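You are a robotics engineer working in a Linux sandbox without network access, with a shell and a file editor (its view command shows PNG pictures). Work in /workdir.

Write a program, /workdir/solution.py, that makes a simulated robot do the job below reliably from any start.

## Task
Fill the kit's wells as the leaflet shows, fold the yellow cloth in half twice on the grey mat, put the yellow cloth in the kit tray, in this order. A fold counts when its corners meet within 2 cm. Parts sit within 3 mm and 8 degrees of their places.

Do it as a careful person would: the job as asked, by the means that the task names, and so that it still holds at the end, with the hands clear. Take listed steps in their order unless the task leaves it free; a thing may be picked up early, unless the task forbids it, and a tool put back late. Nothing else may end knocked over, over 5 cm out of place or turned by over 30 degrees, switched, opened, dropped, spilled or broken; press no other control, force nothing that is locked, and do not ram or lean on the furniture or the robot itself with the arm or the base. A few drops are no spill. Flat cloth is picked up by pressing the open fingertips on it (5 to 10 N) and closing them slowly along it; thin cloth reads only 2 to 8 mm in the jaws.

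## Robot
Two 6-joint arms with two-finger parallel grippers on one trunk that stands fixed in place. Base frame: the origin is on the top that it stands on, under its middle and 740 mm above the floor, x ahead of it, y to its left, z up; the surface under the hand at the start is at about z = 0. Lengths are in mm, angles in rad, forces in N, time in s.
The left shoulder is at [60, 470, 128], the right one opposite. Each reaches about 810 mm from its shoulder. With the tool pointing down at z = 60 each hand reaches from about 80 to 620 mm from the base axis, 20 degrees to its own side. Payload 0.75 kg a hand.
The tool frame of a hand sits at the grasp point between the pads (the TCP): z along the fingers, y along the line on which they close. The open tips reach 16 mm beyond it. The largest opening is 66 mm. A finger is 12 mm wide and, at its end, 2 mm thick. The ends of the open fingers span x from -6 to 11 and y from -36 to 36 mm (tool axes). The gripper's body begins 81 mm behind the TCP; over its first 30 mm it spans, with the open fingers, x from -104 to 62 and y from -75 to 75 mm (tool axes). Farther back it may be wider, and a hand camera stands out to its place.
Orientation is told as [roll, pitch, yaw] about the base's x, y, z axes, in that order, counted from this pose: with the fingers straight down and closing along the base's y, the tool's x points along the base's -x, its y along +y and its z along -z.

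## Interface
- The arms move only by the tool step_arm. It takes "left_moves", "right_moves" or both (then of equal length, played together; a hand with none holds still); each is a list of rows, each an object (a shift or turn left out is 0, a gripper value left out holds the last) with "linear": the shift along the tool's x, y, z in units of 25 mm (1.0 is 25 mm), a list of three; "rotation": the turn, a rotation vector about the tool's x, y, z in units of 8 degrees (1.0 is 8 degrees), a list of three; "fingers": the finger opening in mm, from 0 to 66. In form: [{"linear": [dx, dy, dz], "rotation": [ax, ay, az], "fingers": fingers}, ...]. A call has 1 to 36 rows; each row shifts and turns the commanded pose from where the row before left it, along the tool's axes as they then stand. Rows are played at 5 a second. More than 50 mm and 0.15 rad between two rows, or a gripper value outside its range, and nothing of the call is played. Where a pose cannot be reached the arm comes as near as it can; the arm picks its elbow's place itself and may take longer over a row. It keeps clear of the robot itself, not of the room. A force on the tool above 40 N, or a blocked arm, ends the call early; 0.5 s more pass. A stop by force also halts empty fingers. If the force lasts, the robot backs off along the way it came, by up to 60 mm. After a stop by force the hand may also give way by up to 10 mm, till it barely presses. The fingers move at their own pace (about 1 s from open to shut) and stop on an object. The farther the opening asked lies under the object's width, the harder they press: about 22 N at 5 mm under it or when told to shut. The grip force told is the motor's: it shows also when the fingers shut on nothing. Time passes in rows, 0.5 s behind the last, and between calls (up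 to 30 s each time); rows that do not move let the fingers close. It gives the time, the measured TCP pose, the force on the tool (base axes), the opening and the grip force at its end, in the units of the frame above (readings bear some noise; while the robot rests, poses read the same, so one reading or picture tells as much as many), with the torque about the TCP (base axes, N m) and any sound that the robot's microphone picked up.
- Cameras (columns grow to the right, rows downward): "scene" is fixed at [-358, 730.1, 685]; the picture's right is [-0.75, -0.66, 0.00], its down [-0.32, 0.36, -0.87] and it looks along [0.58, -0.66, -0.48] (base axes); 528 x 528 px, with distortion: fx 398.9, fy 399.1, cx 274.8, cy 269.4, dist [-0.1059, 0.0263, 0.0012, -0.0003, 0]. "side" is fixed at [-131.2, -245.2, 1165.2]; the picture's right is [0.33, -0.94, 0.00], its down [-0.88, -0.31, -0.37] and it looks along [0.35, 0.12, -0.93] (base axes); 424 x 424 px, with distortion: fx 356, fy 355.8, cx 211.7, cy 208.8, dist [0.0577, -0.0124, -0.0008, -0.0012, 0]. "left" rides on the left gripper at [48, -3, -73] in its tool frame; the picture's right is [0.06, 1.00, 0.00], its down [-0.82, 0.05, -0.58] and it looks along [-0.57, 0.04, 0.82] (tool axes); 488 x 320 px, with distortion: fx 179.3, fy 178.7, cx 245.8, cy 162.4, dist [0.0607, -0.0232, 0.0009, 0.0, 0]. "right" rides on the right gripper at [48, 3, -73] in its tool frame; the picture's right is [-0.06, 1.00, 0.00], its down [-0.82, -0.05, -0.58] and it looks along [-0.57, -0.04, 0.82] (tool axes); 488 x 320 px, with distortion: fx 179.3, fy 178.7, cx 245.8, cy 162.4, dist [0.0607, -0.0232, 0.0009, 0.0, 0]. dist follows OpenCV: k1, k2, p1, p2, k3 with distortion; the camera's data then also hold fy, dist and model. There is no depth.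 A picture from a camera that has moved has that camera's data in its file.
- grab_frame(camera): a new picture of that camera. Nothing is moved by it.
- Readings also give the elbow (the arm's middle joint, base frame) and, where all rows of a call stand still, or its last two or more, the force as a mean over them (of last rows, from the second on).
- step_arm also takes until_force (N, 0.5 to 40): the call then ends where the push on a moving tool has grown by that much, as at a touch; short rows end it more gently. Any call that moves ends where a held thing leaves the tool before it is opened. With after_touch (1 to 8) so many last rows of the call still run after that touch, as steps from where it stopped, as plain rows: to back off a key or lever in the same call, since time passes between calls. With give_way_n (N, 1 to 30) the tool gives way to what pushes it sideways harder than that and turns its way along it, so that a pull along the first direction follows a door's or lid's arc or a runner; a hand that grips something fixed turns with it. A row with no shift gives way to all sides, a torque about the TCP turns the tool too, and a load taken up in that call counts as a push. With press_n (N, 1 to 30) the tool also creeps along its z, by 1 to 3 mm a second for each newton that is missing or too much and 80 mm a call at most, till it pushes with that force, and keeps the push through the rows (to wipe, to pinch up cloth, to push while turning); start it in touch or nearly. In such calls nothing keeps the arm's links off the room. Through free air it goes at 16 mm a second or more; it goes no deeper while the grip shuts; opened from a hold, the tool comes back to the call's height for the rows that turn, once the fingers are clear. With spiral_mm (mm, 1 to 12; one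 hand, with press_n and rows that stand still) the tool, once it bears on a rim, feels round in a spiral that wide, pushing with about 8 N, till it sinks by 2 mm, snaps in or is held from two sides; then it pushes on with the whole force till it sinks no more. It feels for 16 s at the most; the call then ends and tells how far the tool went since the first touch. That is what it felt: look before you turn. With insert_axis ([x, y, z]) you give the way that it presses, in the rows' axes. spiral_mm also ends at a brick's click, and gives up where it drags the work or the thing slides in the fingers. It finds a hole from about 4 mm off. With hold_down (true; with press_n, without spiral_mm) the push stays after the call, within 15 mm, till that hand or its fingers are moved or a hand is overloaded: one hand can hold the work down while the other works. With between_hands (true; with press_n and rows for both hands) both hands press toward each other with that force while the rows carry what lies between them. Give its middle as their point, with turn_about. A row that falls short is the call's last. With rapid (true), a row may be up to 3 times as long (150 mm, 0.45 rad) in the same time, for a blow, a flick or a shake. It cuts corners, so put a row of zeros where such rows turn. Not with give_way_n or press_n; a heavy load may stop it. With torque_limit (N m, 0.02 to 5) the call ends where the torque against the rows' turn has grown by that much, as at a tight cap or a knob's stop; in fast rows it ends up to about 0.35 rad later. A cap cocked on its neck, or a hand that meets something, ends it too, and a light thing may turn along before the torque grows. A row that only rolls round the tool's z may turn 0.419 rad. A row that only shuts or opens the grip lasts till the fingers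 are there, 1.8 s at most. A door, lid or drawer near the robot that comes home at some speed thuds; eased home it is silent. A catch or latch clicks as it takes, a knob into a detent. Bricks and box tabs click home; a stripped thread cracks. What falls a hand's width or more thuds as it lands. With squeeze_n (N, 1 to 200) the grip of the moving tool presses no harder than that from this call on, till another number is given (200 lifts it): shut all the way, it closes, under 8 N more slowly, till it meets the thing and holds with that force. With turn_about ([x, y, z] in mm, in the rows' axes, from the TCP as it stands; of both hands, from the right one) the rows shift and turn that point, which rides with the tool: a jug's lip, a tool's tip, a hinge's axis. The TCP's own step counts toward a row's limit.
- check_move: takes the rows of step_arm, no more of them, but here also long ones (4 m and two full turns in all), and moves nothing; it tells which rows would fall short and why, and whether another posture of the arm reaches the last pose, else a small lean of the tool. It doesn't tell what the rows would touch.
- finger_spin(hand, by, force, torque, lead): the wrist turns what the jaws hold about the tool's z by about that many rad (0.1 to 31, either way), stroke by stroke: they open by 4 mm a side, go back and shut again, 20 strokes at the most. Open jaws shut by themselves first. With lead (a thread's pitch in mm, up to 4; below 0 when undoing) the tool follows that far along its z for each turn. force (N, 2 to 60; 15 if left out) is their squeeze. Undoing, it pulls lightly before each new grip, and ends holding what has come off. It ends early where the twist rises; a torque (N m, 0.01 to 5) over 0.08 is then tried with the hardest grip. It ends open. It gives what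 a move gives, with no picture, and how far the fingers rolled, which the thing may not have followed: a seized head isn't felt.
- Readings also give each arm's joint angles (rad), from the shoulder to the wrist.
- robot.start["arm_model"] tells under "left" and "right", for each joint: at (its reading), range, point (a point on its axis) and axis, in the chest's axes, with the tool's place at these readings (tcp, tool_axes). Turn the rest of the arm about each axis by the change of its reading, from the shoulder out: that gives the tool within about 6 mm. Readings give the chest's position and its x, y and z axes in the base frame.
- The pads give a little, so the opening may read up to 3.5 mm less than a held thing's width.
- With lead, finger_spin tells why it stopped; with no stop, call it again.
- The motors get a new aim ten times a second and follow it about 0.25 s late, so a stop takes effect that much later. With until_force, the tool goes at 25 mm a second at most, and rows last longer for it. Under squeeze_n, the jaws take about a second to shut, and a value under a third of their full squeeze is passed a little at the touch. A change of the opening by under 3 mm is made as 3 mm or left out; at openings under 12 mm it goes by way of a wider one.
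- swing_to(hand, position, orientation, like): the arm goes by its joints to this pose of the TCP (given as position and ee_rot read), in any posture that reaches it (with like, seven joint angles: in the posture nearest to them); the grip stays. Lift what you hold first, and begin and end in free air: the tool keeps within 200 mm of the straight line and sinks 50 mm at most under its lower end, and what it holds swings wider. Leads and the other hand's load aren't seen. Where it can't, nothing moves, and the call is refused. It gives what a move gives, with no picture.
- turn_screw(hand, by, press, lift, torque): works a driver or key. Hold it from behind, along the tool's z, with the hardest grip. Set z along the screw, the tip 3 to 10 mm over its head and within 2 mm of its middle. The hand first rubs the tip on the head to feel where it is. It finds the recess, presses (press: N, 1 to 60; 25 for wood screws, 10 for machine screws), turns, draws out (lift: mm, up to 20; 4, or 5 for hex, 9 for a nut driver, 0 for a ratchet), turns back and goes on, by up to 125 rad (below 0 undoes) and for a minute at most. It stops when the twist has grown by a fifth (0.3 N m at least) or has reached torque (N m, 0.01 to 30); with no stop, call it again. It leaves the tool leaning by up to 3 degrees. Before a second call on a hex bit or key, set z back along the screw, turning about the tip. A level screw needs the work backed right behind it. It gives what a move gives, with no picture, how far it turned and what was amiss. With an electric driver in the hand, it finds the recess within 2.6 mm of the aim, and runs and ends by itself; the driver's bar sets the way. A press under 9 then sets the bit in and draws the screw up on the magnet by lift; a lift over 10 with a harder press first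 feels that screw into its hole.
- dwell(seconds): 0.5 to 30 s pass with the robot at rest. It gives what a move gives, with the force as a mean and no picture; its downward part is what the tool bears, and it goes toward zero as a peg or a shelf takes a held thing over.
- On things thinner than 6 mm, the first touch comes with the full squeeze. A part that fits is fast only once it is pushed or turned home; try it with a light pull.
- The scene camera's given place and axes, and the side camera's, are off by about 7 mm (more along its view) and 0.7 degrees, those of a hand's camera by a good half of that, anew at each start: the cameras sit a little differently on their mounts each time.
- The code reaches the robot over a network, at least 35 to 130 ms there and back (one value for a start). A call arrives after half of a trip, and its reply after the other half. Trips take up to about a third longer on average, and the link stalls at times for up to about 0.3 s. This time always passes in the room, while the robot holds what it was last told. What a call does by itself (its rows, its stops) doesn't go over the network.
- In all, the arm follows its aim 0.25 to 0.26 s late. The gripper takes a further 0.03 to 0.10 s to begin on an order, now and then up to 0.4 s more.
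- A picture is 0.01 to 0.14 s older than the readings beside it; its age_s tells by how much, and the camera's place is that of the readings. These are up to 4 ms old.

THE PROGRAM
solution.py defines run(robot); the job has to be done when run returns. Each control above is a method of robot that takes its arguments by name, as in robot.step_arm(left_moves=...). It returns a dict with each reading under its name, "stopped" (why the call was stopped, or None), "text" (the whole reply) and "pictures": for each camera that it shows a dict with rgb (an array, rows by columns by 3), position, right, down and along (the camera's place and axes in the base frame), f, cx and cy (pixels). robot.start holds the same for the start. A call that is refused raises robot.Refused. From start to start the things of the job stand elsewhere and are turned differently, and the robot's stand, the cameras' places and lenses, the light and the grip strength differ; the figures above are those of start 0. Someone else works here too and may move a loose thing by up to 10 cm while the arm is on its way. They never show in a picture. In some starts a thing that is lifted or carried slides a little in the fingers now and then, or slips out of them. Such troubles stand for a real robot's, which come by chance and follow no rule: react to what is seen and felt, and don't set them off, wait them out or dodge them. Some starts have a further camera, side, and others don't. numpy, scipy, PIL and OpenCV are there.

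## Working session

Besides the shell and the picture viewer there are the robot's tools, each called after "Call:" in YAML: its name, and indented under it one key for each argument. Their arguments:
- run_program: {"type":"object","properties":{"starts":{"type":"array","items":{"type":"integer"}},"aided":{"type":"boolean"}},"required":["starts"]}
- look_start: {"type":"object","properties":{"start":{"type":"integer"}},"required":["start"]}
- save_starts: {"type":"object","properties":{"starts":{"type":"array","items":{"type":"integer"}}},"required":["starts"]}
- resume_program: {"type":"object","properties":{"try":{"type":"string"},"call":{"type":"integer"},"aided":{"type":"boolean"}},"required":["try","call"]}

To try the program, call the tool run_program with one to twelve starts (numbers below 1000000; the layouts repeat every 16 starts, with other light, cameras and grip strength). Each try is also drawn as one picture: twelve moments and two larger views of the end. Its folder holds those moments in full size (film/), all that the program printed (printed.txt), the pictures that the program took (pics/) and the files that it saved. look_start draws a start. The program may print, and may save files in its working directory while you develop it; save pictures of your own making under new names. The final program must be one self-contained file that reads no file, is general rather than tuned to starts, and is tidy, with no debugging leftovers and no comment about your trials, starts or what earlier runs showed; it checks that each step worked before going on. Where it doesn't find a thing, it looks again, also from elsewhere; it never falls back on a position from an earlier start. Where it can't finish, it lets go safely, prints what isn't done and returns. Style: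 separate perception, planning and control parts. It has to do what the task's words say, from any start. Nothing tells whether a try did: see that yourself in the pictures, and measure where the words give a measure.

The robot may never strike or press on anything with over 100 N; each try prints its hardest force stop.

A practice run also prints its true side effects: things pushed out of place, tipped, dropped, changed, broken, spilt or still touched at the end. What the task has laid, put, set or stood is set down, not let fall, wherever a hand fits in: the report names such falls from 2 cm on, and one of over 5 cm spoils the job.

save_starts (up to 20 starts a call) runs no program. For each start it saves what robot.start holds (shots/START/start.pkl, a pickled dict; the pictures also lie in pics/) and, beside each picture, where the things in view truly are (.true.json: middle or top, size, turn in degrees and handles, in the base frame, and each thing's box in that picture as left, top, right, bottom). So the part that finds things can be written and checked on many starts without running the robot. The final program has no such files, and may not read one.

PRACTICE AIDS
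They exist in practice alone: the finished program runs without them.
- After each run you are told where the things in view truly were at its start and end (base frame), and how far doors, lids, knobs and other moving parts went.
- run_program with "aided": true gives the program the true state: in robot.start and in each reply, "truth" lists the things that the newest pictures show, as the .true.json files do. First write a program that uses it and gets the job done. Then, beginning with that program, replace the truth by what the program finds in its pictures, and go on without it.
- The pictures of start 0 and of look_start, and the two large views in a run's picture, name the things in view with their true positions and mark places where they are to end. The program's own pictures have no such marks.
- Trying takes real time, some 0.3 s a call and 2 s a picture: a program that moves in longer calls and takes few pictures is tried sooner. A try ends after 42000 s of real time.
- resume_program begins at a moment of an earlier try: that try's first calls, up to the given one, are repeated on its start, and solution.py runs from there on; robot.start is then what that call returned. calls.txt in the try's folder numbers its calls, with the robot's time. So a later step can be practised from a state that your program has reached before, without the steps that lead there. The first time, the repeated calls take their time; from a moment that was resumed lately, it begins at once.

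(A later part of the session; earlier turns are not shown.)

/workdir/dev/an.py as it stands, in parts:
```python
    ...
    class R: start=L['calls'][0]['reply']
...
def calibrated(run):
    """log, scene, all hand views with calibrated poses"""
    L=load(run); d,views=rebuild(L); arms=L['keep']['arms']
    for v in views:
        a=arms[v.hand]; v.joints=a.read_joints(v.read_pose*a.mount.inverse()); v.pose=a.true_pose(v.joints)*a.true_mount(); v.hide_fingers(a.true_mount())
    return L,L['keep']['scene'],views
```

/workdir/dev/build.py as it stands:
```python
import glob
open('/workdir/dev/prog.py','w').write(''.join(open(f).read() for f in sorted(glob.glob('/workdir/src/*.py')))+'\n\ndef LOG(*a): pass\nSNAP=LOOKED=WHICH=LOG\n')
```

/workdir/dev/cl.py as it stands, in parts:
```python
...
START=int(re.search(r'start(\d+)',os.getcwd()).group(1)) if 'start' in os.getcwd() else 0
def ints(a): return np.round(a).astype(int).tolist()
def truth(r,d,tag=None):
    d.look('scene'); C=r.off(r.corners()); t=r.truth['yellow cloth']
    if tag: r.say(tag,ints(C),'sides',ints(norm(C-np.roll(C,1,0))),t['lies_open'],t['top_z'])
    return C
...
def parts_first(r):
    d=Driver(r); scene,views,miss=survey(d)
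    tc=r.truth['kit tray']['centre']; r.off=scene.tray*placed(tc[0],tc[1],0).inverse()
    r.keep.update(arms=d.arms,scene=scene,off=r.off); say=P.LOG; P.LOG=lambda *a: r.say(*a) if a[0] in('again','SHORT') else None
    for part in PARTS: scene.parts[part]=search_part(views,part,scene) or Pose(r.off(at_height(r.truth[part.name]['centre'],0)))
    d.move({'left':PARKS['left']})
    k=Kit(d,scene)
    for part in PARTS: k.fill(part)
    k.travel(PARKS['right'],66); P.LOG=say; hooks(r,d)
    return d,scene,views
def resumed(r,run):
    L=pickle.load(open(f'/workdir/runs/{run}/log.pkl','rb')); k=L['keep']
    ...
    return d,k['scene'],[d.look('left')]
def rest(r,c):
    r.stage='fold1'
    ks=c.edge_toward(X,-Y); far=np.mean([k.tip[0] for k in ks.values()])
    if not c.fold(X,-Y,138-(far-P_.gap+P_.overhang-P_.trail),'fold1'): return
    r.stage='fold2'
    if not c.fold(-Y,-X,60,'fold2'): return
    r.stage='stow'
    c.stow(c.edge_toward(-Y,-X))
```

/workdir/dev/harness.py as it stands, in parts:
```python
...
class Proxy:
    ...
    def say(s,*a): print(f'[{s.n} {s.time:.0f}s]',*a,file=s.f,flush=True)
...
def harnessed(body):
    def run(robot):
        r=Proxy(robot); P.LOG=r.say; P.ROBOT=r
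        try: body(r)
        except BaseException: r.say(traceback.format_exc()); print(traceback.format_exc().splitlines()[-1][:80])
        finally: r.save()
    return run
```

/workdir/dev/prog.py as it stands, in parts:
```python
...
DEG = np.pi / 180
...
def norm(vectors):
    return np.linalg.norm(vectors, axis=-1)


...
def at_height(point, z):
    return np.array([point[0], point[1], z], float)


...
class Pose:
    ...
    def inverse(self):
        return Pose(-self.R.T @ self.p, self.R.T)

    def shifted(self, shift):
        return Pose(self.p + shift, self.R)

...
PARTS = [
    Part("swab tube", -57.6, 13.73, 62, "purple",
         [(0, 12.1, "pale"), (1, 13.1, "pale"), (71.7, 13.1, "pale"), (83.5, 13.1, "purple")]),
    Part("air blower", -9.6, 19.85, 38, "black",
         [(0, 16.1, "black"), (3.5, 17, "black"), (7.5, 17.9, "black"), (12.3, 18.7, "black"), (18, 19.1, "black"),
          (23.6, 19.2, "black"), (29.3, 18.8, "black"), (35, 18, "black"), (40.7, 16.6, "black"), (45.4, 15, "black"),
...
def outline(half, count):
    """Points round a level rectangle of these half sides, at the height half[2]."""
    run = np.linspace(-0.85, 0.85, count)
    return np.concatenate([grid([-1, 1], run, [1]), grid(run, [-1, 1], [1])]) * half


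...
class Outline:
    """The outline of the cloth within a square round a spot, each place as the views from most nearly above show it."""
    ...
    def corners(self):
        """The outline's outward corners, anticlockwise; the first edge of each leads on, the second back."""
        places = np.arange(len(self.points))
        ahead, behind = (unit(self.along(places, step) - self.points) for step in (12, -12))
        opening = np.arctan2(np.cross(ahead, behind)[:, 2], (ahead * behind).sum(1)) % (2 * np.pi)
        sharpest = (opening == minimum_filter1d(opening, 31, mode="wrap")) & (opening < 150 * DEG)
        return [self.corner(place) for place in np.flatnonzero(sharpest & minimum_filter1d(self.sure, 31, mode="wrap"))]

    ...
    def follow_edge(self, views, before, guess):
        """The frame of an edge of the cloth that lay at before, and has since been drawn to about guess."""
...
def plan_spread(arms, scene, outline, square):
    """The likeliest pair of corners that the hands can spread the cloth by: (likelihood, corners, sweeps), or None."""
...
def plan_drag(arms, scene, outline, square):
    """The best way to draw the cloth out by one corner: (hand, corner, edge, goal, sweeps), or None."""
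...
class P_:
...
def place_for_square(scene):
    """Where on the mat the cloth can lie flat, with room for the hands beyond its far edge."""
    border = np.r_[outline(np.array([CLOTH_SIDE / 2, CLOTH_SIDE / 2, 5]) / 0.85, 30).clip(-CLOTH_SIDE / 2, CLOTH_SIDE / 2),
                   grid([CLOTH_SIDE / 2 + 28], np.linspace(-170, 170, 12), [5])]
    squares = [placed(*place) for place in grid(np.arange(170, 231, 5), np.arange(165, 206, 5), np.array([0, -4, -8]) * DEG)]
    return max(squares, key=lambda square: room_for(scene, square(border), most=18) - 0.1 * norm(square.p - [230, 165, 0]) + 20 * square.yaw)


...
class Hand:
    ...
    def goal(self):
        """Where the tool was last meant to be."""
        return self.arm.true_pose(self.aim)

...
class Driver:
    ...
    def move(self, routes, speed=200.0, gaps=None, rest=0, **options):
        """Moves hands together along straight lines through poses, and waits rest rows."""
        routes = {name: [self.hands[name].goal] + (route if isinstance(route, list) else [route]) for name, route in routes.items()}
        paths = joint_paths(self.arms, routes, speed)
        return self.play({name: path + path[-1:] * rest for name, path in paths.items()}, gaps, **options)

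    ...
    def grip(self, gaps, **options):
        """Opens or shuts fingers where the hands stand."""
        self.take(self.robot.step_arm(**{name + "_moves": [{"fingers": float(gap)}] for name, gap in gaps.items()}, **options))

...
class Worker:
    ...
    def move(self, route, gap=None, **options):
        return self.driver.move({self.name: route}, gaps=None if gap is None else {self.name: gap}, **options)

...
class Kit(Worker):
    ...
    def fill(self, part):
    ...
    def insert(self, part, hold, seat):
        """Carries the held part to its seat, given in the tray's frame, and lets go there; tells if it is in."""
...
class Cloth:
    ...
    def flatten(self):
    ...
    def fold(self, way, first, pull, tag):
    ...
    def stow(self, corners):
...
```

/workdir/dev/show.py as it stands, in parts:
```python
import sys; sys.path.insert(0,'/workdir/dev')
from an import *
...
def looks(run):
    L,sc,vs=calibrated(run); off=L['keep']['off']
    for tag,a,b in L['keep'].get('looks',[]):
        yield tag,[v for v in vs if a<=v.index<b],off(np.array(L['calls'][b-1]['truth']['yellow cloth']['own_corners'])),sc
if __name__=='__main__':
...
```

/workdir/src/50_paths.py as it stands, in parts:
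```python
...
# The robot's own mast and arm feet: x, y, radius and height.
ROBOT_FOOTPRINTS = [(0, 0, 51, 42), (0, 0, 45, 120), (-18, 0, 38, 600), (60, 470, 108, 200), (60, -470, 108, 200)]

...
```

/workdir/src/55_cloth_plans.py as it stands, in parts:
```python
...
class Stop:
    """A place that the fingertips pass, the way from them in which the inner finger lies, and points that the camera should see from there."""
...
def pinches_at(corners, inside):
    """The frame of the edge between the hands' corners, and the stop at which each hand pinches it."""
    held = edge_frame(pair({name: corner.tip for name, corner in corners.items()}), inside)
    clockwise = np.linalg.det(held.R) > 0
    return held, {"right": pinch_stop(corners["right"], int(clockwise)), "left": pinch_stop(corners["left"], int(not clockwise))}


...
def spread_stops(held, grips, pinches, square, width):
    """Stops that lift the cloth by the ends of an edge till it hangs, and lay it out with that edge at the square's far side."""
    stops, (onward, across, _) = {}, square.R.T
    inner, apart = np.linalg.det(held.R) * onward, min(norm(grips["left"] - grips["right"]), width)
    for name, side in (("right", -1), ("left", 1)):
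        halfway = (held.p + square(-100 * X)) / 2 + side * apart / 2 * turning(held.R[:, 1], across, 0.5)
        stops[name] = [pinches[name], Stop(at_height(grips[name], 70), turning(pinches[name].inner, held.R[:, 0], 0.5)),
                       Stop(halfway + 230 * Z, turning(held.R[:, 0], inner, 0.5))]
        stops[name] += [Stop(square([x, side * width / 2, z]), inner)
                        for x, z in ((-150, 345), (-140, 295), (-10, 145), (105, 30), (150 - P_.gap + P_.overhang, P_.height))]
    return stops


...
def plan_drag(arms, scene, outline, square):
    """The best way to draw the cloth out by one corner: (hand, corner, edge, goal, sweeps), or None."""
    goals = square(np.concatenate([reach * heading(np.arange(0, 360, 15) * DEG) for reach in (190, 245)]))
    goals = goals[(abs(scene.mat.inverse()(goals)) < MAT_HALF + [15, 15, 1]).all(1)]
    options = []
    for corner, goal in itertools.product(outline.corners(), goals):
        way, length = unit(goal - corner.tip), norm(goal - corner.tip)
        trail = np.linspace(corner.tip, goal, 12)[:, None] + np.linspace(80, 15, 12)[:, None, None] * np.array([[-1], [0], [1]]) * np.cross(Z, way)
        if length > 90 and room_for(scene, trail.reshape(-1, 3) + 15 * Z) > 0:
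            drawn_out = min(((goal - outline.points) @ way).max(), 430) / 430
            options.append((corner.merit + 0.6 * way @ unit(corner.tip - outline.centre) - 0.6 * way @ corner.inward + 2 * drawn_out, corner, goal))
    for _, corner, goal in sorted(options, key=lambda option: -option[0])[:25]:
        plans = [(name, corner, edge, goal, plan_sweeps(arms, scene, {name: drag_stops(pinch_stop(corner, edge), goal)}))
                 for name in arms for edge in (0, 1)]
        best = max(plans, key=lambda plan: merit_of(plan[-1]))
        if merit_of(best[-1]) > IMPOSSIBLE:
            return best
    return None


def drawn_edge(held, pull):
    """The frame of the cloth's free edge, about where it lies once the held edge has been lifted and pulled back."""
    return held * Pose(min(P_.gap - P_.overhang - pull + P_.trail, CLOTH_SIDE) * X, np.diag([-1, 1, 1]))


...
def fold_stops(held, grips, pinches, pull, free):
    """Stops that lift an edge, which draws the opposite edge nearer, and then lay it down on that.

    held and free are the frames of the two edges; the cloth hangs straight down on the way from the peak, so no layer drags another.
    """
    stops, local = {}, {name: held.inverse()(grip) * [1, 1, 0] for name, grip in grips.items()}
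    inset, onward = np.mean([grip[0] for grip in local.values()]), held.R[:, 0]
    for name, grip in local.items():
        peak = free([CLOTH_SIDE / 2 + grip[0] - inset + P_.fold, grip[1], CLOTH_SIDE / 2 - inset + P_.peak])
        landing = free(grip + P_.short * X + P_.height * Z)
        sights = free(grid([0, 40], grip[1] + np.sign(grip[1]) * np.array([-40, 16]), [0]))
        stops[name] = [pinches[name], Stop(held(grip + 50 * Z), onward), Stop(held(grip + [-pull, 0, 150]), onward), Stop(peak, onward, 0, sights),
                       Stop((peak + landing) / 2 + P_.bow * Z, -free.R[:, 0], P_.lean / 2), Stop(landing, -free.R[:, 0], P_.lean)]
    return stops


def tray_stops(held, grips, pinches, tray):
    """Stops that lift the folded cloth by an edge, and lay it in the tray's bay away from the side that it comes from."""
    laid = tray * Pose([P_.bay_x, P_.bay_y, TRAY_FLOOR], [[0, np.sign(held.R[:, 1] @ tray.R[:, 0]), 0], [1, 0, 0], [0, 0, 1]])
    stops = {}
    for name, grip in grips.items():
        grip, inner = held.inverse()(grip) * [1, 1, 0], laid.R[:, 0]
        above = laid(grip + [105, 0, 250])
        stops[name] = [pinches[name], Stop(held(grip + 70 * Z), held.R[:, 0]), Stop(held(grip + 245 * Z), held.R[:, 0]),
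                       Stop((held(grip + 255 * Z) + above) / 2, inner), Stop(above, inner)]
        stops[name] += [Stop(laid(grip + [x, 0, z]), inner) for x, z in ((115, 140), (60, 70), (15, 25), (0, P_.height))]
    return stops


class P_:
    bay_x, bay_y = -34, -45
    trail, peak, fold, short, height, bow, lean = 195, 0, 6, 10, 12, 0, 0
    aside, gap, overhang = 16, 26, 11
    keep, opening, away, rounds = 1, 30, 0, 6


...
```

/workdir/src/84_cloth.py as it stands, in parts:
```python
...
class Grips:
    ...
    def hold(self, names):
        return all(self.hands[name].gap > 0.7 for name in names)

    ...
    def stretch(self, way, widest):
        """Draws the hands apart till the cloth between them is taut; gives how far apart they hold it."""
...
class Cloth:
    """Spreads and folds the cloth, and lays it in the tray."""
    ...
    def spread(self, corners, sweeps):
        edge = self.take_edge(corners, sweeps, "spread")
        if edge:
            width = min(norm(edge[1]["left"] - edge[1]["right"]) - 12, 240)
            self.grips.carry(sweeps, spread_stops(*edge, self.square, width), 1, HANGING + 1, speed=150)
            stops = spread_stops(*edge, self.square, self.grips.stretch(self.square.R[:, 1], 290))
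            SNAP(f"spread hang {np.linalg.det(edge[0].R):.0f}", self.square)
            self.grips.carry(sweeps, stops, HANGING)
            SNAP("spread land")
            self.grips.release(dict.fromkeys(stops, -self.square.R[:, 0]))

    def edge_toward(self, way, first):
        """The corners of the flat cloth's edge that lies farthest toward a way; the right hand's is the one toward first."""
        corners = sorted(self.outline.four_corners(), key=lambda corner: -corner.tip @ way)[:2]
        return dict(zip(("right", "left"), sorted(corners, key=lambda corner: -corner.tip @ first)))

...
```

View /tmp/s.png

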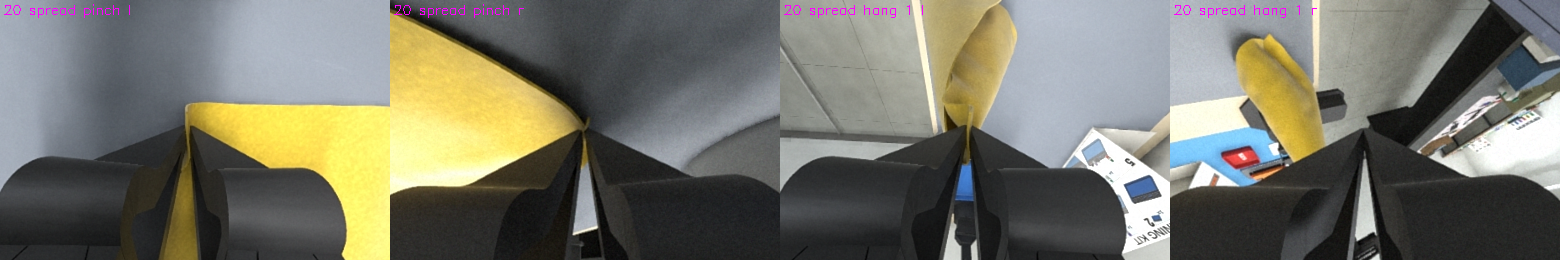

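```bash
cd /workdir && python3 - <<'E'
p='src/50_paths.py'; s=open(p).read()
s=s.replace("(60, 470, 108, 200), (60, -470, 108, 200)]","(60, 470, 108, 18), (60, -470, 108, 18),\n                    (60, 470, 80, 200), (60, -470, 80, 200)]")
open(p,'w').write(s)
p='src/55_cloth_plans.py'; s=open(p).read()
s=s.replace("aside, gap, overhang = 16, 26, 11","aside, gap, overhang = 17, 28, 9")
s=s.replace("Stop(at_height(grips[name], 70), turning","Stop(at_height(grips[name] - side * 4 * held.R[:, 1], 70), turning")
s=s.replace("""        stops[name] = [pinches[name], Stop(held(grip + 50 * Z), onward), Stop(held(grip + [-pull, 0, 150]), onward), Stop(peak, onward, 0, sights),""",
"""        slack = grip - np.sign(grip[1]) * 2 * Y
        stops[name] = [pinches[name], Stop(held(slack + 50 * Z), onward), Stop(held(slack + [-pull, 0, 150]), onward), Stop(peak, onward, 0, sights),""")
s=s.replace("""        grip, inner = held.inverse()(grip) * [1, 1, 0], laid.R[:, 0]
""","""        grip, inner = held.inverse()(grip) * [1, 0.97, 0], laid.R[:, 0]
""")
open(p,'w').write(s)
p='src/84_cloth.py'; s=open(p).read()
s=s.replace("""            stops = spread_stops(*edge, self.square, self.grips.stretch(self.square.R[:, 1], 290))
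""","""            stops = spread_stops(*edge, self.square, self.grips.stretch(self.square.R[:, 1], 290) if self.grips.hold(sweeps) else 190)
""")
open(p,'w').write(s)
E
python3 dev/build.py; cat > /tmp/a.py <<'E'
import sys,time; sys.path.insert(0,'/workdir/dev')
from show import *
P.LOG=print
L,sc,vs=calibrated('016_start20'); off=L['keep']['off']
tag,views,C,_=next(looks('016_start20')); o=Outline(views,sc,np.array([210,185,0]),400,2)
class K: outline=o
ks=Cloth.edge_toward(K,X,-Y); before=pinches_at(Cloth.edge_toward(K,-X,-Y),o.centre)[0]; held=pinches_at(ks,o.centre)[0]
_,a,b=[s for s in L['keep']['snaps'] if 'peak' in s[0]][0]; pv=[v for v in vs if a<=v.index<b]; T=off(np.array(pv[-1].truth['yellow cloth']['own_corners']))
for pull in (-60,-80,-100):
  g=drawn_edge(held,pull); t=time.time(); f=o.follow_edge(pv,before,g); print(g.p,f.p,f.inverse()(T)[1:3].ravel(),time.time()-t)
print(before.inverse()(C)[1:3])
E
python3 /tmp/a.py
```

```text
follow [ -4.  -16.    0.1] 34 86
[110.2 174.3   0. ] [104.9 158.1   0. ] [   4.   148.7   12.    -1.2 -145.6    1. ] 0.30278778076171875
follow [ 16.  -12.    0.1] 34 86
[ 90.2 173.1   0. ] [104.9 158.2   0. ] [   4.   148.6   12.    -1.2 -145.7    1. ] 0.27889227867126465
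follow [ 24.  -16.    0.1] 33 86
[ 84.2 172.7   0. ] [104.9 158.1   0. ] [   4.   148.7   12.    -1.2 -145.6    1. ] 0.14116883277893066
[[   0.   149.5   11. ]
 [  -2.3 -146.7    1. ]]
```

```bash
cd /workdir && python3 - <<'E'
p='dev/cl.py'; s=open(p).read()
a=s.index('def rest')
s=s[:a]+'''def apart(r):
    C=r.corners(); return np.sort(norm(C[:,None]-C)[np.triu_indices(4,1)])
def rest(r,c):
    r.stage='fold1'
    ks=c.edge_toward(X,-Y); far=np.mean([k.tip[0] for k in ks.values()])
    if not c.fold(X,-Y,138-(far-P_.gap+P_.overhang-P_.trail),'fold1'): return
    r.say('RESULT1',ints(apart(r)[:2]))
    if apart(r)[1]>42: return
    r.stage='fold2'
    if not c.fold(-Y,-X,60,'fold2'): return
    r.say('RESULT2',ints(apart(r)))
    if apart(r)[-1]>45: return
    r.stage='stow'
    done=c.stow(c.edge_toward(-Y,-X))
    r.say('RESULT3',done,ints(apart(r)),ints(c.scene.tray.inverse()(r.off(r.corners()))))
    return done
class TimeUp(BaseException): pass
def trials(r,c,cap):
    look=c.look
    def capped(*a,**k):
        look(*a,**k)
        if r.time>cap and r.stage=='open': raise TimeUp
    c.look=capped
    try:
        c.look(c.outline.centre,130)
        for trial in range(4):
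            r.stage='open'
            flat=c.flatten(); r.say('FLAT',flat)
            if flat and rest(r,c): break
            r.stage='open'; c.look(c.square.p,150)
    except TimeUp: r.say('time up')
'''
s=s.replace("""    for part in PARTS: k.fill(part)
""","""    try:
        for part in PARTS: k.fill(part)
    except Unfinished as e: r.say('PARTS FAILED',e); d.grip({'right':66}); k.load=np.zeros((0,3)); k.move(k.hand.goal.shifted(120*Z))
""")
open(p,'w').write(s)
E
cat > solution.py <<'E'
import sys; sys.path.insert(0,'/workdir/dev')
from cl import *
def body(r):
    v=START%4
    if v==1: P_.keep=-1
    if v==2: P_.away=20; P_.height=8
    if v==3: P_.lean=25*DEG; P_.bow=10
    r.say('variant',v)
    d,scene,views=parts_first(r); c=Cloth(d,scene,views); r.say('square',c.square.p,c.square.yaw/DEG)
    trials(r,c,700)
run=harnessed(body)
E
python3 - <<'E'
import sys; sys.path.insert(0,'/workdir/dev')
from show import *
for run in ('013_start24','013_start18'):
  L,sc,vs=calibrated(run); k=L['keep']; o=Outline(vs[:16],sc,sc.mat.p,500,4); print(o.centre,o.area)
  sq=place_for_square(sc)
  for tag,v,C,sc in list(looks(run))[:3]:
    import time; t=time.time(); o=Outline(v,sc,sq.p,400,2); p=plan_spread(k['arms'],sc,o,sq); t1=time.time(); q=plan_drag(k['arms'],sc,o,sq); print(tag,p and p[0],q and (q[0],q[3]),round(t1-t,1),round(time.time()-t1,1))
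E
```

```text
[186.1  71.3   0. ] 21348.0
heap 1.7983670068425837 ('left', array([358.2, 373.2,   0. ])) 6.1 3.2
drag 2.117718360212336 ('left', array([121.6, -36.7,   0. ])) 4.3 4.9
first 2.8293507685955186 ('left', array([-60., 200.,   0.])) 5.3 6.1
[240.8  85.6   0. ] 20617.0
heap 1.8101148823703974 ('left', array([373.2, 368.2,   0. ])) 6.6 5.4
drag 1.8807895133705301 ('left', array([200., -50.,   0.])) 6.9 5.9
first 2.4714503232504823 ('left', array([-45., 195.,   0.])) 4.2 6.8
```

```bash
cd /workdir && sed -i 's/< MAT_HALF + \[15, 15, 1\]/< MAT_HALF + [-70, 5, 1]/' src/55_cloth_plans.py && python3 dev/build.py
```

```text
(no output)
```

Call:
run_program:
  starts: [32,33,34,35,36,37,38,39,40,41,42,43]
  aided: true

```text
start 32: the program ran to its end; ended at 707 s after 450 calls; force stops 0; side effects: none; picture: runs/018_start32/film.png
truly, at the start (base frame, mm): swab tube middle [387.0, -113.0, 42.0], turned -172.0 degrees; air blower middle [360.0, -43.0, 49.0], turned 151.0 degrees; dust brush middle [282.0, -16.0, 35.0], turned 162.0 degrees; spray bottle middle [383.0, -176.0, 51.0], turned 110.0 degrees; putty jar middle [234.0, -447.0, 23.0], turned 171.0 degrees; yellow cloth middle [123.0, 81.0, 19.0], its own corners [[64.0, 159.0, 2.0], [108.0, 85.0, 1.0], [104.0, -70.0, 18.0], [218.0, 158.0, 1.0]], 34% lying open; grey mat top [272.0, -70.0, 0.0], turned -90.0 degrees; kit tray top [93.0, -220.0, 4.0], turned -90.0 degrees; leaflet middle [526.0, -70.0, 133.0], turned -90.0 degrees; kit tray middle [125.0, -220.0, 15.0], turned -90.0 degrees
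truly, at the end (base frame, mm): swab tube middle [225.0, -278.0, 46.0], turned -171.0 degrees; air blower middle [225.0, -230.0, 53.0], turned 151.0 degrees; dust brush middle [224.0, -319.0, 39.0], turned 133.0 degrees; spray bottle middle [226.0, -122.0, 55.0], turned 124.0 degrees; putty jar middle [224.0, -175.0, 27.0], turned -129.0 degrees; yellow cloth middle [226.0, 163.0, 4.0], its own corners [[103.0, 306.0, 1.0], [354.0, 288.0, 1.0], [365.0, 14.0, 4.0], [101.0, 37.0, 1.0]], 89% lying open; grey mat top [272.0, -70.0, 0.0], turned -90.0 degrees; kit tray top [92.0, -220.0, 4.0], turned -90.0 degrees; kit tray middle [124.0, -220.0, 15.0], turned -90.0 degrees; leaflet middle [526.0, -70.0, 133.0], turned -90.0 degrees

start 33: the program ran to its end; ended at 688 s after 466 calls; force stops 0; side effects: none; picture: runs/018_start33/film.png
truly, at the start (base frame, mm): swab tube middle [222.0, -388.0, 42.0], turned 154.0 degrees; air blower middle [341.0, -320.0, 49.0], turned 7.0 degrees; dust brush middle [396.0, -107.0, 35.0], turned -61.0 degrees; spray bottle middle [252.0, -461.0, 51.0], turned 87.0 degrees; putty jar middle [422.0, -440.0, 23.0], turned -50.0 degrees; yellow cloth middle [159.0, 97.0, 20.0], its own corners [[88.0, 152.0, 15.0], [149.0, 95.0, 1.0], [111.0, 55.0, 19.0], [198.0, 194.0, 2.0]], 26% lying open; grey mat top [272.0, -70.0, 0.0], turned -90.0 degrees; kit tray top [93.0, -220.0, 4.0], turned -90.0 degrees; scrap tray middle [237.0, 685.0, 12.0], turned -90.0 degrees; leaflet middle [436.0, 860.0, 133.0], turned -90.0 degrees; new charging board middle [107.0, 700.0, 15.0], turned -90.0 degrees; parts board middle [107.0, 700.0, 7.0], turned -90.0 degrees
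truly, at the end (base frame, mm): swab tube middle [225.0, -278.0, 46.0], turned -176.0 degrees; air blower middle [225.0, -230.0, 53.0], turned 36.0 degrees; dust brush middle [226.0, -320.0, 39.0], turned -41.0 degrees; spray bottle middle [225.0, -122.0, 55.0], turned 145.0 degrees; putty jar middle [227.0, -174.0, 27.0], turned 11.0 degrees; yellow cloth middle [195.0, 277.0, 12.0], its own corners [[246.0, 339.0, 3.0], [53.0, 218.0, 11.0], [152.0, 282.0, 1.0], [371.0, 292.0, 22.0]], 46% lying open; grey mat top [272.0, -70.0, 0.0], turned -90.0 degrees; kit tray top [93.0, -220.0, 4.0], turned -90.0 degrees; kit tray middle [125.0, -220.0, 15.0], turned -90.0 degrees; leaflet middle [526.0, -70.0, 133.0], turned -90.0 degrees
prog.Unfinished: there is no clear way for a hand

start 34: the program ran to its end; ended at 712 s after 394 calls; force stops 0; side effects: none; picture: runs/018_start34/film.png
truly, at the start (base frame, mm): swab tube middle [318.0, -190.0, 42.0], turned 9.0 degrees; air blower middle [322.0, -406.0, 49.0], turned 173.0 degrees; dust brush middle [314.0, -60.0, 35.0], turned -148.0 degrees; spray bottle middle [508.0, -360.0, 51.0], turned 13.0 degrees; putty jar middle [343.0, -321.0, 23.0], turned -48.0 degrees; yellow cloth middle [225.0, 87.0, 22.0], its own corners [[141.0, 137.0, 5.0], [207.0, 84.0, 1.0], [187.0, 32.0, 9.0], [271.0, 189.0, 1.0]], 26% lying open; grey mat top [272.0, -70.0, 0.0], turned -90.0 degrees; kit tray top [93.0, -220.0, 4.0], turned -90.0 degrees; scrap tray middle [237.0, 685.0, 12.0], turned -90.0 degrees; kit tray middle [125.0, -220.0, 15.0], turned -90.0 degrees; leaflet middle [436.0, 860.0, 133.0], turned -90.0 degrees; new charging board middle [107.0, 700.0, 15.0], turned -90.0 degrees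; parts board middle [107.0, 700.0, 7.0], turned -90.0 degrees
truly, at the end (base frame, mm): swab tube middle [225.0, -278.0, 46.0], turned 9.0 degrees; air blower middle [445.0, -396.0, 16.0], turned 38.0 degrees; dust brush middle [314.0, -60.0, 35.0], turned -148.0 degrees; spray bottle middle [508.0, -360.0, 51.0], turned 13.0 degrees; putty jar middle [343.0, -321.0, 23.0], turned -48.0 degrees; yellow cloth middle [281.0, 215.0, 11.0], its own corners [[141.0, 227.0, 1.0], [202.0, 87.0, 4.0], [301.0, 147.0, 7.0], [372.0, 374.0, 1.0]], 57% lying open; grey mat top [272.0, -70.0, 0.0], turned -90.0 degrees; kit tray top [93.0, -220.0, 4.0], turned -90.0 degrees; kit tray middle [125.0, -220.0, 15.0], turned -90.0 degrees; leaflet middle [494.0, 34.0, 133.0], turned -93.0 degrees

start 35: the program ran to its end; ended at 703 s after 466 calls; force stops 0; side effects: none; picture: runs/018_start35/film.png
truly, at the start (base frame, mm): swab tube middle [306.0, 11.0, 42.0], turned -102.0 degrees; air blower middle [336.0, -263.0, 49.0], turned 91.0 degrees; dust brush middle [398.0, -360.0, 35.0], turned -177.0 degrees; spray bottle middle [311.0, -344.0, 51.0], turned -143.0 degrees; putty jar middle [416.0, -433.0, 23.0], turned -75.0 degrees; yellow cloth middle [233.0, 100.0, 22.0], its own corners [[152.0, 150.0, 5.0], [220.0, 94.0, 1.0], [197.0, 60.0, 22.0], [280.0, 206.0, 1.0]], 24% lying open; grey mat top [272.0, -70.0, 0.0], turned -90.0 degrees; kit tray top [93.0, -220.0, 4.0], turned -90.0 degrees; kit tray middle [125.0, -220.0, 15.0], turned -90.0 degrees; scrap tray middle [237.0, 685.0, 12.0], turned -90.0 degrees; leaflet middle [527.0, -95.0, 133.0], turned -91.0 degrees; leaflet middle [436.0, 860.0, 133.0], turned -90.0 degrees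; new charging board middle [107.0, 700.0, 15.0], turned -90.0 degrees; parts board middle [107.0, 700.0, 7.0], turned -90.0 degrees
truly, at the end (base frame, mm): swab tube middle [225.0, -278.0, 46.0], turned -117.0 degrees; air blower middle [225.0, -230.0, 53.0], turned 105.0 degrees; dust brush middle [225.0, -319.0, 39.0], turned -163.0 degrees; spray bottle middle [226.0, -120.0, 55.0], turned -98.0 degrees; putty jar middle [225.0, -175.0, 27.0], turned -15.0 degrees; yellow cloth middle [272.0, 163.0, 3.0], its own corners [[153.0, 5.0, 1.0], [339.0, 37.0, 9.0], [333.0, 302.0, 21.0], [132.0, 295.0, 1.0]], 80% lying open; grey mat top [272.0, -70.0, 0.0], turned -90.0 degrees; kit tray top [93.0, -220.0, 4.0], turned -90.0 degrees; kit tray middle [125.0, -220.0, 15.0], turned -90.0 degrees; leaflet middle [527.0, -95.0, 133.0], turned -91.0 degrees

start 36: the program ran to its end; ended at 707 s after 445 calls; force stops 0; side effects: none; picture: runs/018_start36/film.png
truly, at the start (base frame, mm): swab tube middle [264.0, -8.0, 42.0], turned 162.0 degrees; air blower middle [323.0, -110.0, 49.0], turned -92.0 degrees; dust brush middle [325.0, -4.0, 35.0], turned -9.0 degrees; spray bottle middle [334.0, -186.0, 51.0], turned 121.0 degrees; putty jar middle [325.0, -302.0, 23.0], turned 23.0 degrees; yellow cloth middle [151.0, 102.0, 20.0], its own corners [[68.0, 150.0, 6.0], [132.0, 86.0, 1.0], [170.0, -30.0, 27.0], [228.0, 200.0, 1.0]], 31% lying open; grey mat top [272.0, -70.0, 0.0], turned -90.0 degrees; kit tray top [93.0, -220.0, 4.0], turned -90.0 degrees; leaflet middle [500.0, -136.0, 133.0], turned -92.0 degrees; kit tray middle [125.0, -220.0, 15.0], turned -90.0 degrees
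truly, at the end (base frame, mm): swab tube middle [225.0, -278.0, 46.0], turned 147.0 degrees; air blower middle [227.0, -230.0, 53.0], turned -92.0 degrees; dust brush middle [225.0, -319.0, 39.0], turned -42.0 degrees; spray bottle middle [226.0, -121.0, 55.0], turned 137.0 degrees; putty jar middle [227.0, -173.0, 27.0], turned 66.0 degrees; yellow cloth middle [272.0, 277.0, 9.0], its own corners [[220.0, 366.0, 16.0], [451.0, 249.0, 23.0], [270.0, 420.0, 3.0], [189.0, 267.0, 3.0]], 48% lying open; grey mat top [272.0, -70.0, 0.0], turned -90.0 degrees; kit tray top [93.0, -220.0, 4.0], turned -90.0 degrees; kit tray middle [125.0, -220.0, 15.0], turned -90.0 degrees; leaflet middle [500.0, -136.0, 133.0], turned -92.0 degrees

start 37: the program ran to its end; ended at 729 s after 504 calls; force stops 4, the hardest at 52 N; side effects: none; picture: runs/018_start37/film.png
truly, at the start (base frame, mm): swab tube middle [354.0, -346.0, 42.0], turned 5.0 degrees; air blower middle [310.0, -440.0, 49.0], turned -113.0 degrees; dust brush middle [347.0, -68.0, 35.0], turned -154.0 degrees; spray bottle middle [374.0, -245.0, 51.0], turned -150.0 degrees; putty jar middle [298.0, -242.0, 23.0], turned -179.0 degrees; yellow cloth middle [220.0, 62.0, 23.0], its own corners [[167.0, 145.0, 7.0], [204.0, 58.0, 1.0], [152.0, 38.0, 1.0], [315.0, 104.0, 1.0]], 23% lying open; grey mat top [272.0, -70.0, 0.0], turned -90.0 degrees; kit tray top [93.0, -220.0, 4.0], turned -90.0 degrees; scrap tray middle [237.0, 685.0, 12.0], turned -90.0 degrees; kit tray middle [125.0, -220.0, 15.0], turned -90.0 degrees; leaflet middle [436.0, 860.0, 133.0], turned -90.0 degrees; parts board middle [107.0, 700.0, 7.0], turned -90.0 degrees; leaflet middle [524.0, -128.0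, 133.0], turned -93.0 degrees
truly, at the end (base frame, mm): swab tube middle [225.0, -278.0, 46.0], turned 35.0 degrees; air blower middle [226.0, -229.0, 53.0], turned -68.0 degrees; dust brush middle [226.0, -319.0, 39.0], turned -170.0 degrees; spray bottle middle [226.0, -122.0, 55.0], turned -120.0 degrees; putty jar middle [227.0, -175.0, 27.0], turned 121.0 degrees; yellow cloth middle [198.0, 39.0, 7.0], its own corners [[203.0, 31.0, 5.0], [269.0, 176.0, 3.0], [51.0, 110.0, 7.0], [109.0, 60.0, 4.0]], 48% lying open; grey mat top [272.0, -70.0, 0.0], turned -90.0 degrees; kit tray top [93.0, -220.0, 4.0], turned -90.0 degrees; leaflet middle [524.0, -128.0, 133.0], turned -93.0 degrees; kit tray middle [125.0, -220.0, 15.0], turned -90.0 degrees

start 38: the program ran to its end; ended at 702 s after 473 calls; force stops 0; side effects: none; picture: runs/018_start38/film.png
truly, at the start (base frame, mm): swab tube middle [247.0, -26.0, 42.0], turned 55.0 degrees; air blower middle [333.0, -232.0, 49.0], turned -8.0 degrees; dust brush middle [361.0, -5.0, 35.0], turned 151.0 degrees; spray bottle middle [268.0, -422.0, 51.0], turned -173.0 degrees; putty jar middle [376.0, -393.0, 23.0], turned -88.0 degrees; yellow cloth middle [208.0, 52.0, 21.0], its own corners [[151.0, 126.0, 6.0], [201.0, 50.0, 1.0], [159.0, 36.0, 39.0], [279.0, 141.0, 1.0]], 26% lying open; grey mat top [272.0, -70.0, 0.0], turned -90.0 degrees; kit tray top [93.0, -220.0, 4.0], turned -90.0 degrees; scrap tray middle [237.0, 685.0, 12.0], turned -90.0 degrees; kit tray middle [125.0, -220.0, 15.0], turned -90.0 degrees; leaflet middle [436.0, 860.0, 133.0], turned -90.0 degrees; new charging board middle [107.0, 700.0, 15.0], turned -90.0 degrees; parts board middle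 [107.0, 700.0, 7.0], turned -90.0 degrees; leaflet middle [526.0, -70.0, 133.0], turned -90.0 degrees
truly, at the end (base frame, mm): swab tube middle [225.0, -278.0, 46.0], turned 40.0 degrees; air blower middle [227.0, -230.0, 53.0], turned 7.0 degrees; dust brush middle [225.0, -319.0, 39.0], turned 121.0 degrees; spray bottle middle [226.0, -121.0, 55.0], turned -128.0 degrees; putty jar middle [227.0, -174.0, 27.0], turned -42.0 degrees; yellow cloth middle [275.0, 165.0, 3.0], its own corners [[162.0, 325.0, 11.0], [123.0, 44.0, 1.0], [365.0, 4.0, 1.0], [343.0, 277.0, 2.0]], 80% lying open; grey mat top [272.0, -70.0, 0.0], turned -90.0 degrees; kit tray top [93.0, -220.0, 4.0], turned -90.0 degrees; kit tray middle [125.0, -220.0, 15.0], turned -90.0 degrees; leaflet middle [526.0, -70.0, 133.0], turned -90.0 degrees

start 39: the program ran to its end; ended at 720 s after 509 calls; force stops 0; side effects: none; picture: runs/018_start39/film.png
truly, at the start (base frame, mm): swab tube middle [296.0, -68.0, 42.0], turned -47.0 degrees; air blower middle [362.0, -46.0, 49.0], turned -31.0 degrees; dust brush middle [352.0, -259.0, 35.0], turned -70.0 degrees; spray bottle middle [447.0, -370.0, 51.0], turned 78.0 degrees; putty jar middle [334.0, -174.0, 23.0], turned 36.0 degrees; yellow cloth middle [201.0, 108.0, 19.0], its own corners [[154.0, 202.0, 27.0], [191.0, 116.0, 1.0], [152.0, 33.0, 15.0], [283.0, 182.0, 1.0]], 31% lying open; grey mat top [272.0, -70.0, 0.0], turned -90.0 degrees; kit tray top [93.0, -220.0, 4.0], turned -90.0 degrees; leaflet middle [526.0, -93.0, 133.0], turned -90.0 degrees; kit tray middle [125.0, -220.0, 15.0], turned -90.0 degrees
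truly, at the end (base frame, mm): swab tube middle [226.0, -279.0, 46.0], turned -62.0 degrees; air blower middle [227.0, -229.0, 53.0], turned -33.0 degrees; dust brush middle [225.0, -320.0, 39.0], turned -70.0 degrees; spray bottle middle [226.0, -122.0, 55.0], turned 122.0 degrees; putty jar middle [227.0, -175.0, 27.0], turned 51.0 degrees; yellow cloth middle [259.0, 171.0, 2.0], its own corners [[361.0, 310.0, 5.0], [339.0, 19.0, 8.0], [163.0, 32.0, 1.0], [168.0, 313.0, 1.0]], 80% lying open; grey mat top [272.0, -70.0, 0.0], turned -90.0 degrees; kit tray top [93.0, -220.0, 4.0], turned -90.0 degrees; kit tray middle [125.0, -220.0, 15.0], turned -90.0 degrees; leaflet middle [526.0, -93.0, 133.0], turned -90.0 degrees

start 40: the program ran to its end; ended at 514 s after 349 calls; force stops 0; side effects: none; picture: runs/018_start40/film.png
truly, at the start (base frame, mm): swab tube middle [286.0, -36.0, 42.0], turned 13.0 degrees; air blower middle [366.0, -389.0, 49.0], turned -4.0 degrees; dust brush middle [224.0, -36.0, 35.0], turned 114.0 degrees; spray bottle middle [278.0, -337.0, 51.0], turned 105.0 degrees; putty jar middle [311.0, -190.0, 23.0], turned 74.0 degrees; yellow cloth middle [176.0, 66.0, 20.0], its own corners [[96.0, 117.0, 1.0], [166.0, 70.0, 1.0], [130.0, 17.0, 16.0], [233.0, 173.0, 1.0]], 26% lying open; grey mat top [222.0, -70.0, 0.0], turned -90.0 degrees; kit tray top [43.0, -220.0, 4.0], turned -90.0 degrees; leaflet middle [476.0, -70.0, 133.0], turned -90.0 degrees; kit tray middle [75.0, -220.0, 15.0], turned -90.0 degrees
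truly, at the end (base frame, mm): swab tube middle [175.0, -278.0, 46.0], turned 14.0 degrees; air blower middle [175.0, -229.0, 53.0], turned 56.0 degrees; dust brush middle [176.0, -320.0, 39.0], turned 83.0 degrees; spray bottle middle [175.0, -122.0, 55.0], turned 151.0 degrees; putty jar middle [176.0, -175.0, 27.0], turned 90.0 degrees; yellow cloth middle [213.0, 204.0, 2.0], its own corners [[61.0, 71.0, 6.0], [299.0, 69.0, 18.0], [283.0, 325.0, 9.0], [88.0, 360.0, 1.0]], 88% lying open; grey mat top [222.0, -70.0, 0.0], turned -90.0 degrees; kit tray top [43.0, -220.0, 4.0], turned -90.0 degrees; kit tray middle [75.0, -220.0, 15.0], turned -90.0 degrees; scrap tray middle [187.0, 685.0, 12.0], turned -90.0 degrees; leaflet middle [476.0, -70.0, 133.0], turned -90.0 degrees
prog.Unfinished: there is no clear way for a hand

start 41: the program ran to its end; ended at 325 s after 217 calls; force stops 1, the hardest at 47 N; side effects: kit cloth is still touched; picture: runs/018_start41/film.png
truly, at the start (base frame, mm): swab tube middle [353.0, -131.0, 42.0], turned 37.0 degrees; air blower middle [362.0, -301.0, 49.0], turned -117.0 degrees; dust brush middle [324.0, -407.0, 35.0], turned 98.0 degrees; spray bottle middle [355.0, 51.0, 51.0], turned -41.0 degrees; putty jar middle [282.0, -474.0, 23.0], turned -63.0 degrees; yellow cloth middle [197.0, 106.0, 20.0], its own corners [[131.0, 180.0, 4.0], [184.0, 104.0, 1.0], [154.0, 90.0, 33.0], [279.0, 196.0, 1.0]], 25% lying open; grey mat top [272.0, -70.0, 0.0], turned -90.0 degrees; kit tray top [93.0, -220.0, 4.0], turned -90.0 degrees; leaflet middle [511.0, -96.0, 133.0], turned -92.0 degrees; kit tray middle [125.0, -220.0, 15.0], turned -90.0 degrees
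truly, at the end (base frame, mm): swab tube middle [227.0, -278.0, 46.0], turned 35.0 degrees; air blower middle [225.0, -229.0, 53.0], turned -132.0 degrees; dust brush middle [227.0, -320.0, 39.0], turned 127.0 degrees; spray bottle middle [225.0, -122.0, 55.0], turned -41.0 degrees; putty jar middle [225.0, -175.0, 27.0], turned -4.0 degrees; yellow cloth middle [265.0, 219.0, 9.0], its own corners [[146.0, 210.0, 28.0], [165.0, 161.0, 6.0], [422.0, 104.0, 1.0], [342.0, 382.0, 18.0]], 67% lying open; grey mat top [272.0, -70.0, 0.0], turned -90.0 degrees; kit tray top [93.0, -220.0, 4.0], turned -90.0 degrees; leaflet middle [511.0, -96.0, 133.0], turned -92.0 degrees; kit tray middle [125.0, -220.0, 15.0], turned -90.0 degrees
prog.Unfinished: there is no clear way for a hand

start 42: the program ran to its end; ended at 735 s after 476 calls; force stops 0; side effects: none; picture: runs/018_start42/film.png
truly, at the start (base frame, mm): swab tube middle [300.0, -216.0, 42.0], turned 75.0 degrees; air blower middle [318.0, -405.0, 49.0], turned -74.0 degrees; dust brush middle [353.0, -128.0, 35.0], turned -60.0 degrees; spray bottle middle [329.0, -300.0, 51.0], turned -113.0 degrees; putty jar middle [378.0, -214.0, 23.0], turned -69.0 degrees; yellow cloth middle [139.0, 89.0, 23.0], its own corners [[79.0, 157.0, 14.0], [120.0, 85.0, 1.0], [68.0, 62.0, 7.0], [245.0, 115.0, 1.0]], 23% lying open; grey mat top [272.0, -70.0, 0.0], turned -90.0 degrees; kit tray top [93.0, -220.0, 4.0], turned -90.0 degrees; leaflet middle [533.0, -81.0, 133.0], turned -90.0 degrees; kit tray middle [125.0, -220.0, 15.0], turned -90.0 degrees
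truly, at the end (base frame, mm): swab tube middle [225.0, -278.0, 46.0], turned 75.0 degrees; air blower middle [225.0, -230.0, 53.0], turned -28.0 degrees; dust brush middle [226.0, -318.0, 39.0], turned -76.0 degrees; spray bottle middle [225.0, -122.0, 55.0], turned -83.0 degrees; putty jar middle [227.0, -174.0, 27.0], turned -54.0 degrees; yellow cloth middle [246.0, 179.0, 3.0], its own corners [[121.0, 344.0, 2.0], [111.0, 63.0, 1.0], [362.0, 10.0, 1.0], [378.0, 271.0, 18.0]], 94% lying open; grey mat top [272.0, -70.0, 0.0], turned -90.0 degrees; kit tray top [93.0, -220.0, 4.0], turned -90.0 degrees; kit tray middle [125.0, -220.0, 15.0], turned -90.0 degrees; leaflet middle [533.0, -81.0, 133.0], turned -90.0 degrees

start 43: the program ran to its end; ended at 728 s after 471 calls; force stops 0; side effects: none; picture: runs/018_start43/film.png
truly, at the start (base frame, mm): swab tube middle [303.0, -67.0, 42.0], turned -129.0 degrees; air blower middle [231.0, -413.0, 49.0], turned 85.0 degrees; dust brush middle [389.0, -97.0, 35.0], turned -158.0 degrees; spray bottle middle [405.0, -331.0, 51.0], turned 56.0 degrees; putty jar middle [335.0, -170.0, 23.0], turned 34.0 degrees; yellow cloth middle [151.0, 38.0, 21.0], its own corners [[81.0, 98.0, 5.0], [137.0, 35.0, 1.0], [122.0, 3.0, 45.0], [184.0, 134.0, 1.0]], 23% lying open; grey mat top [272.0, -70.0, 0.0], turned -90.0 degrees; kit tray top [93.0, -220.0, 4.0], turned -90.0 degrees; scrap tray middle [237.0, 685.0, 12.0], turned -90.0 degrees; kit tray middle [125.0, -220.0, 15.0], turned -90.0 degrees; leaflet middle [526.0, -70.0, 133.0], turned -90.0 degrees; leaflet middle [436.0, 860.0, 133.0], turned -90.0 degrees
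truly, at the end (base frame, mm): swab tube middle [225.0, -278.0, 46.0], turned -144.0 degrees; air blower middle [225.0, -231.0, 53.0], turned 116.0 degrees; dust brush middle [225.0, -320.0, 39.0], turned -160.0 degrees; spray bottle middle [225.0, -123.0, 55.0], turned 101.0 degrees; putty jar middle [225.0, -175.0, 27.0], turned 49.0 degrees; yellow cloth middle [102.0, 233.0, 7.0], its own corners [[-6.0, 228.0, 4.0], [265.0, 164.0, 16.0], [-16.0, 177.0, 5.0], [114.0, 257.0, 1.0]], 40% lying open; grey mat top [272.0, -70.0, 0.0], turned -90.0 degrees; kit tray top [93.0, -220.0, 4.0], turned -90.0 degrees; kit tray middle [125.0, -220.0, 15.0], turned -90.0 degrees; leaflet middle [526.0, -70.0, 133.0], turned -90.0 degrees
```

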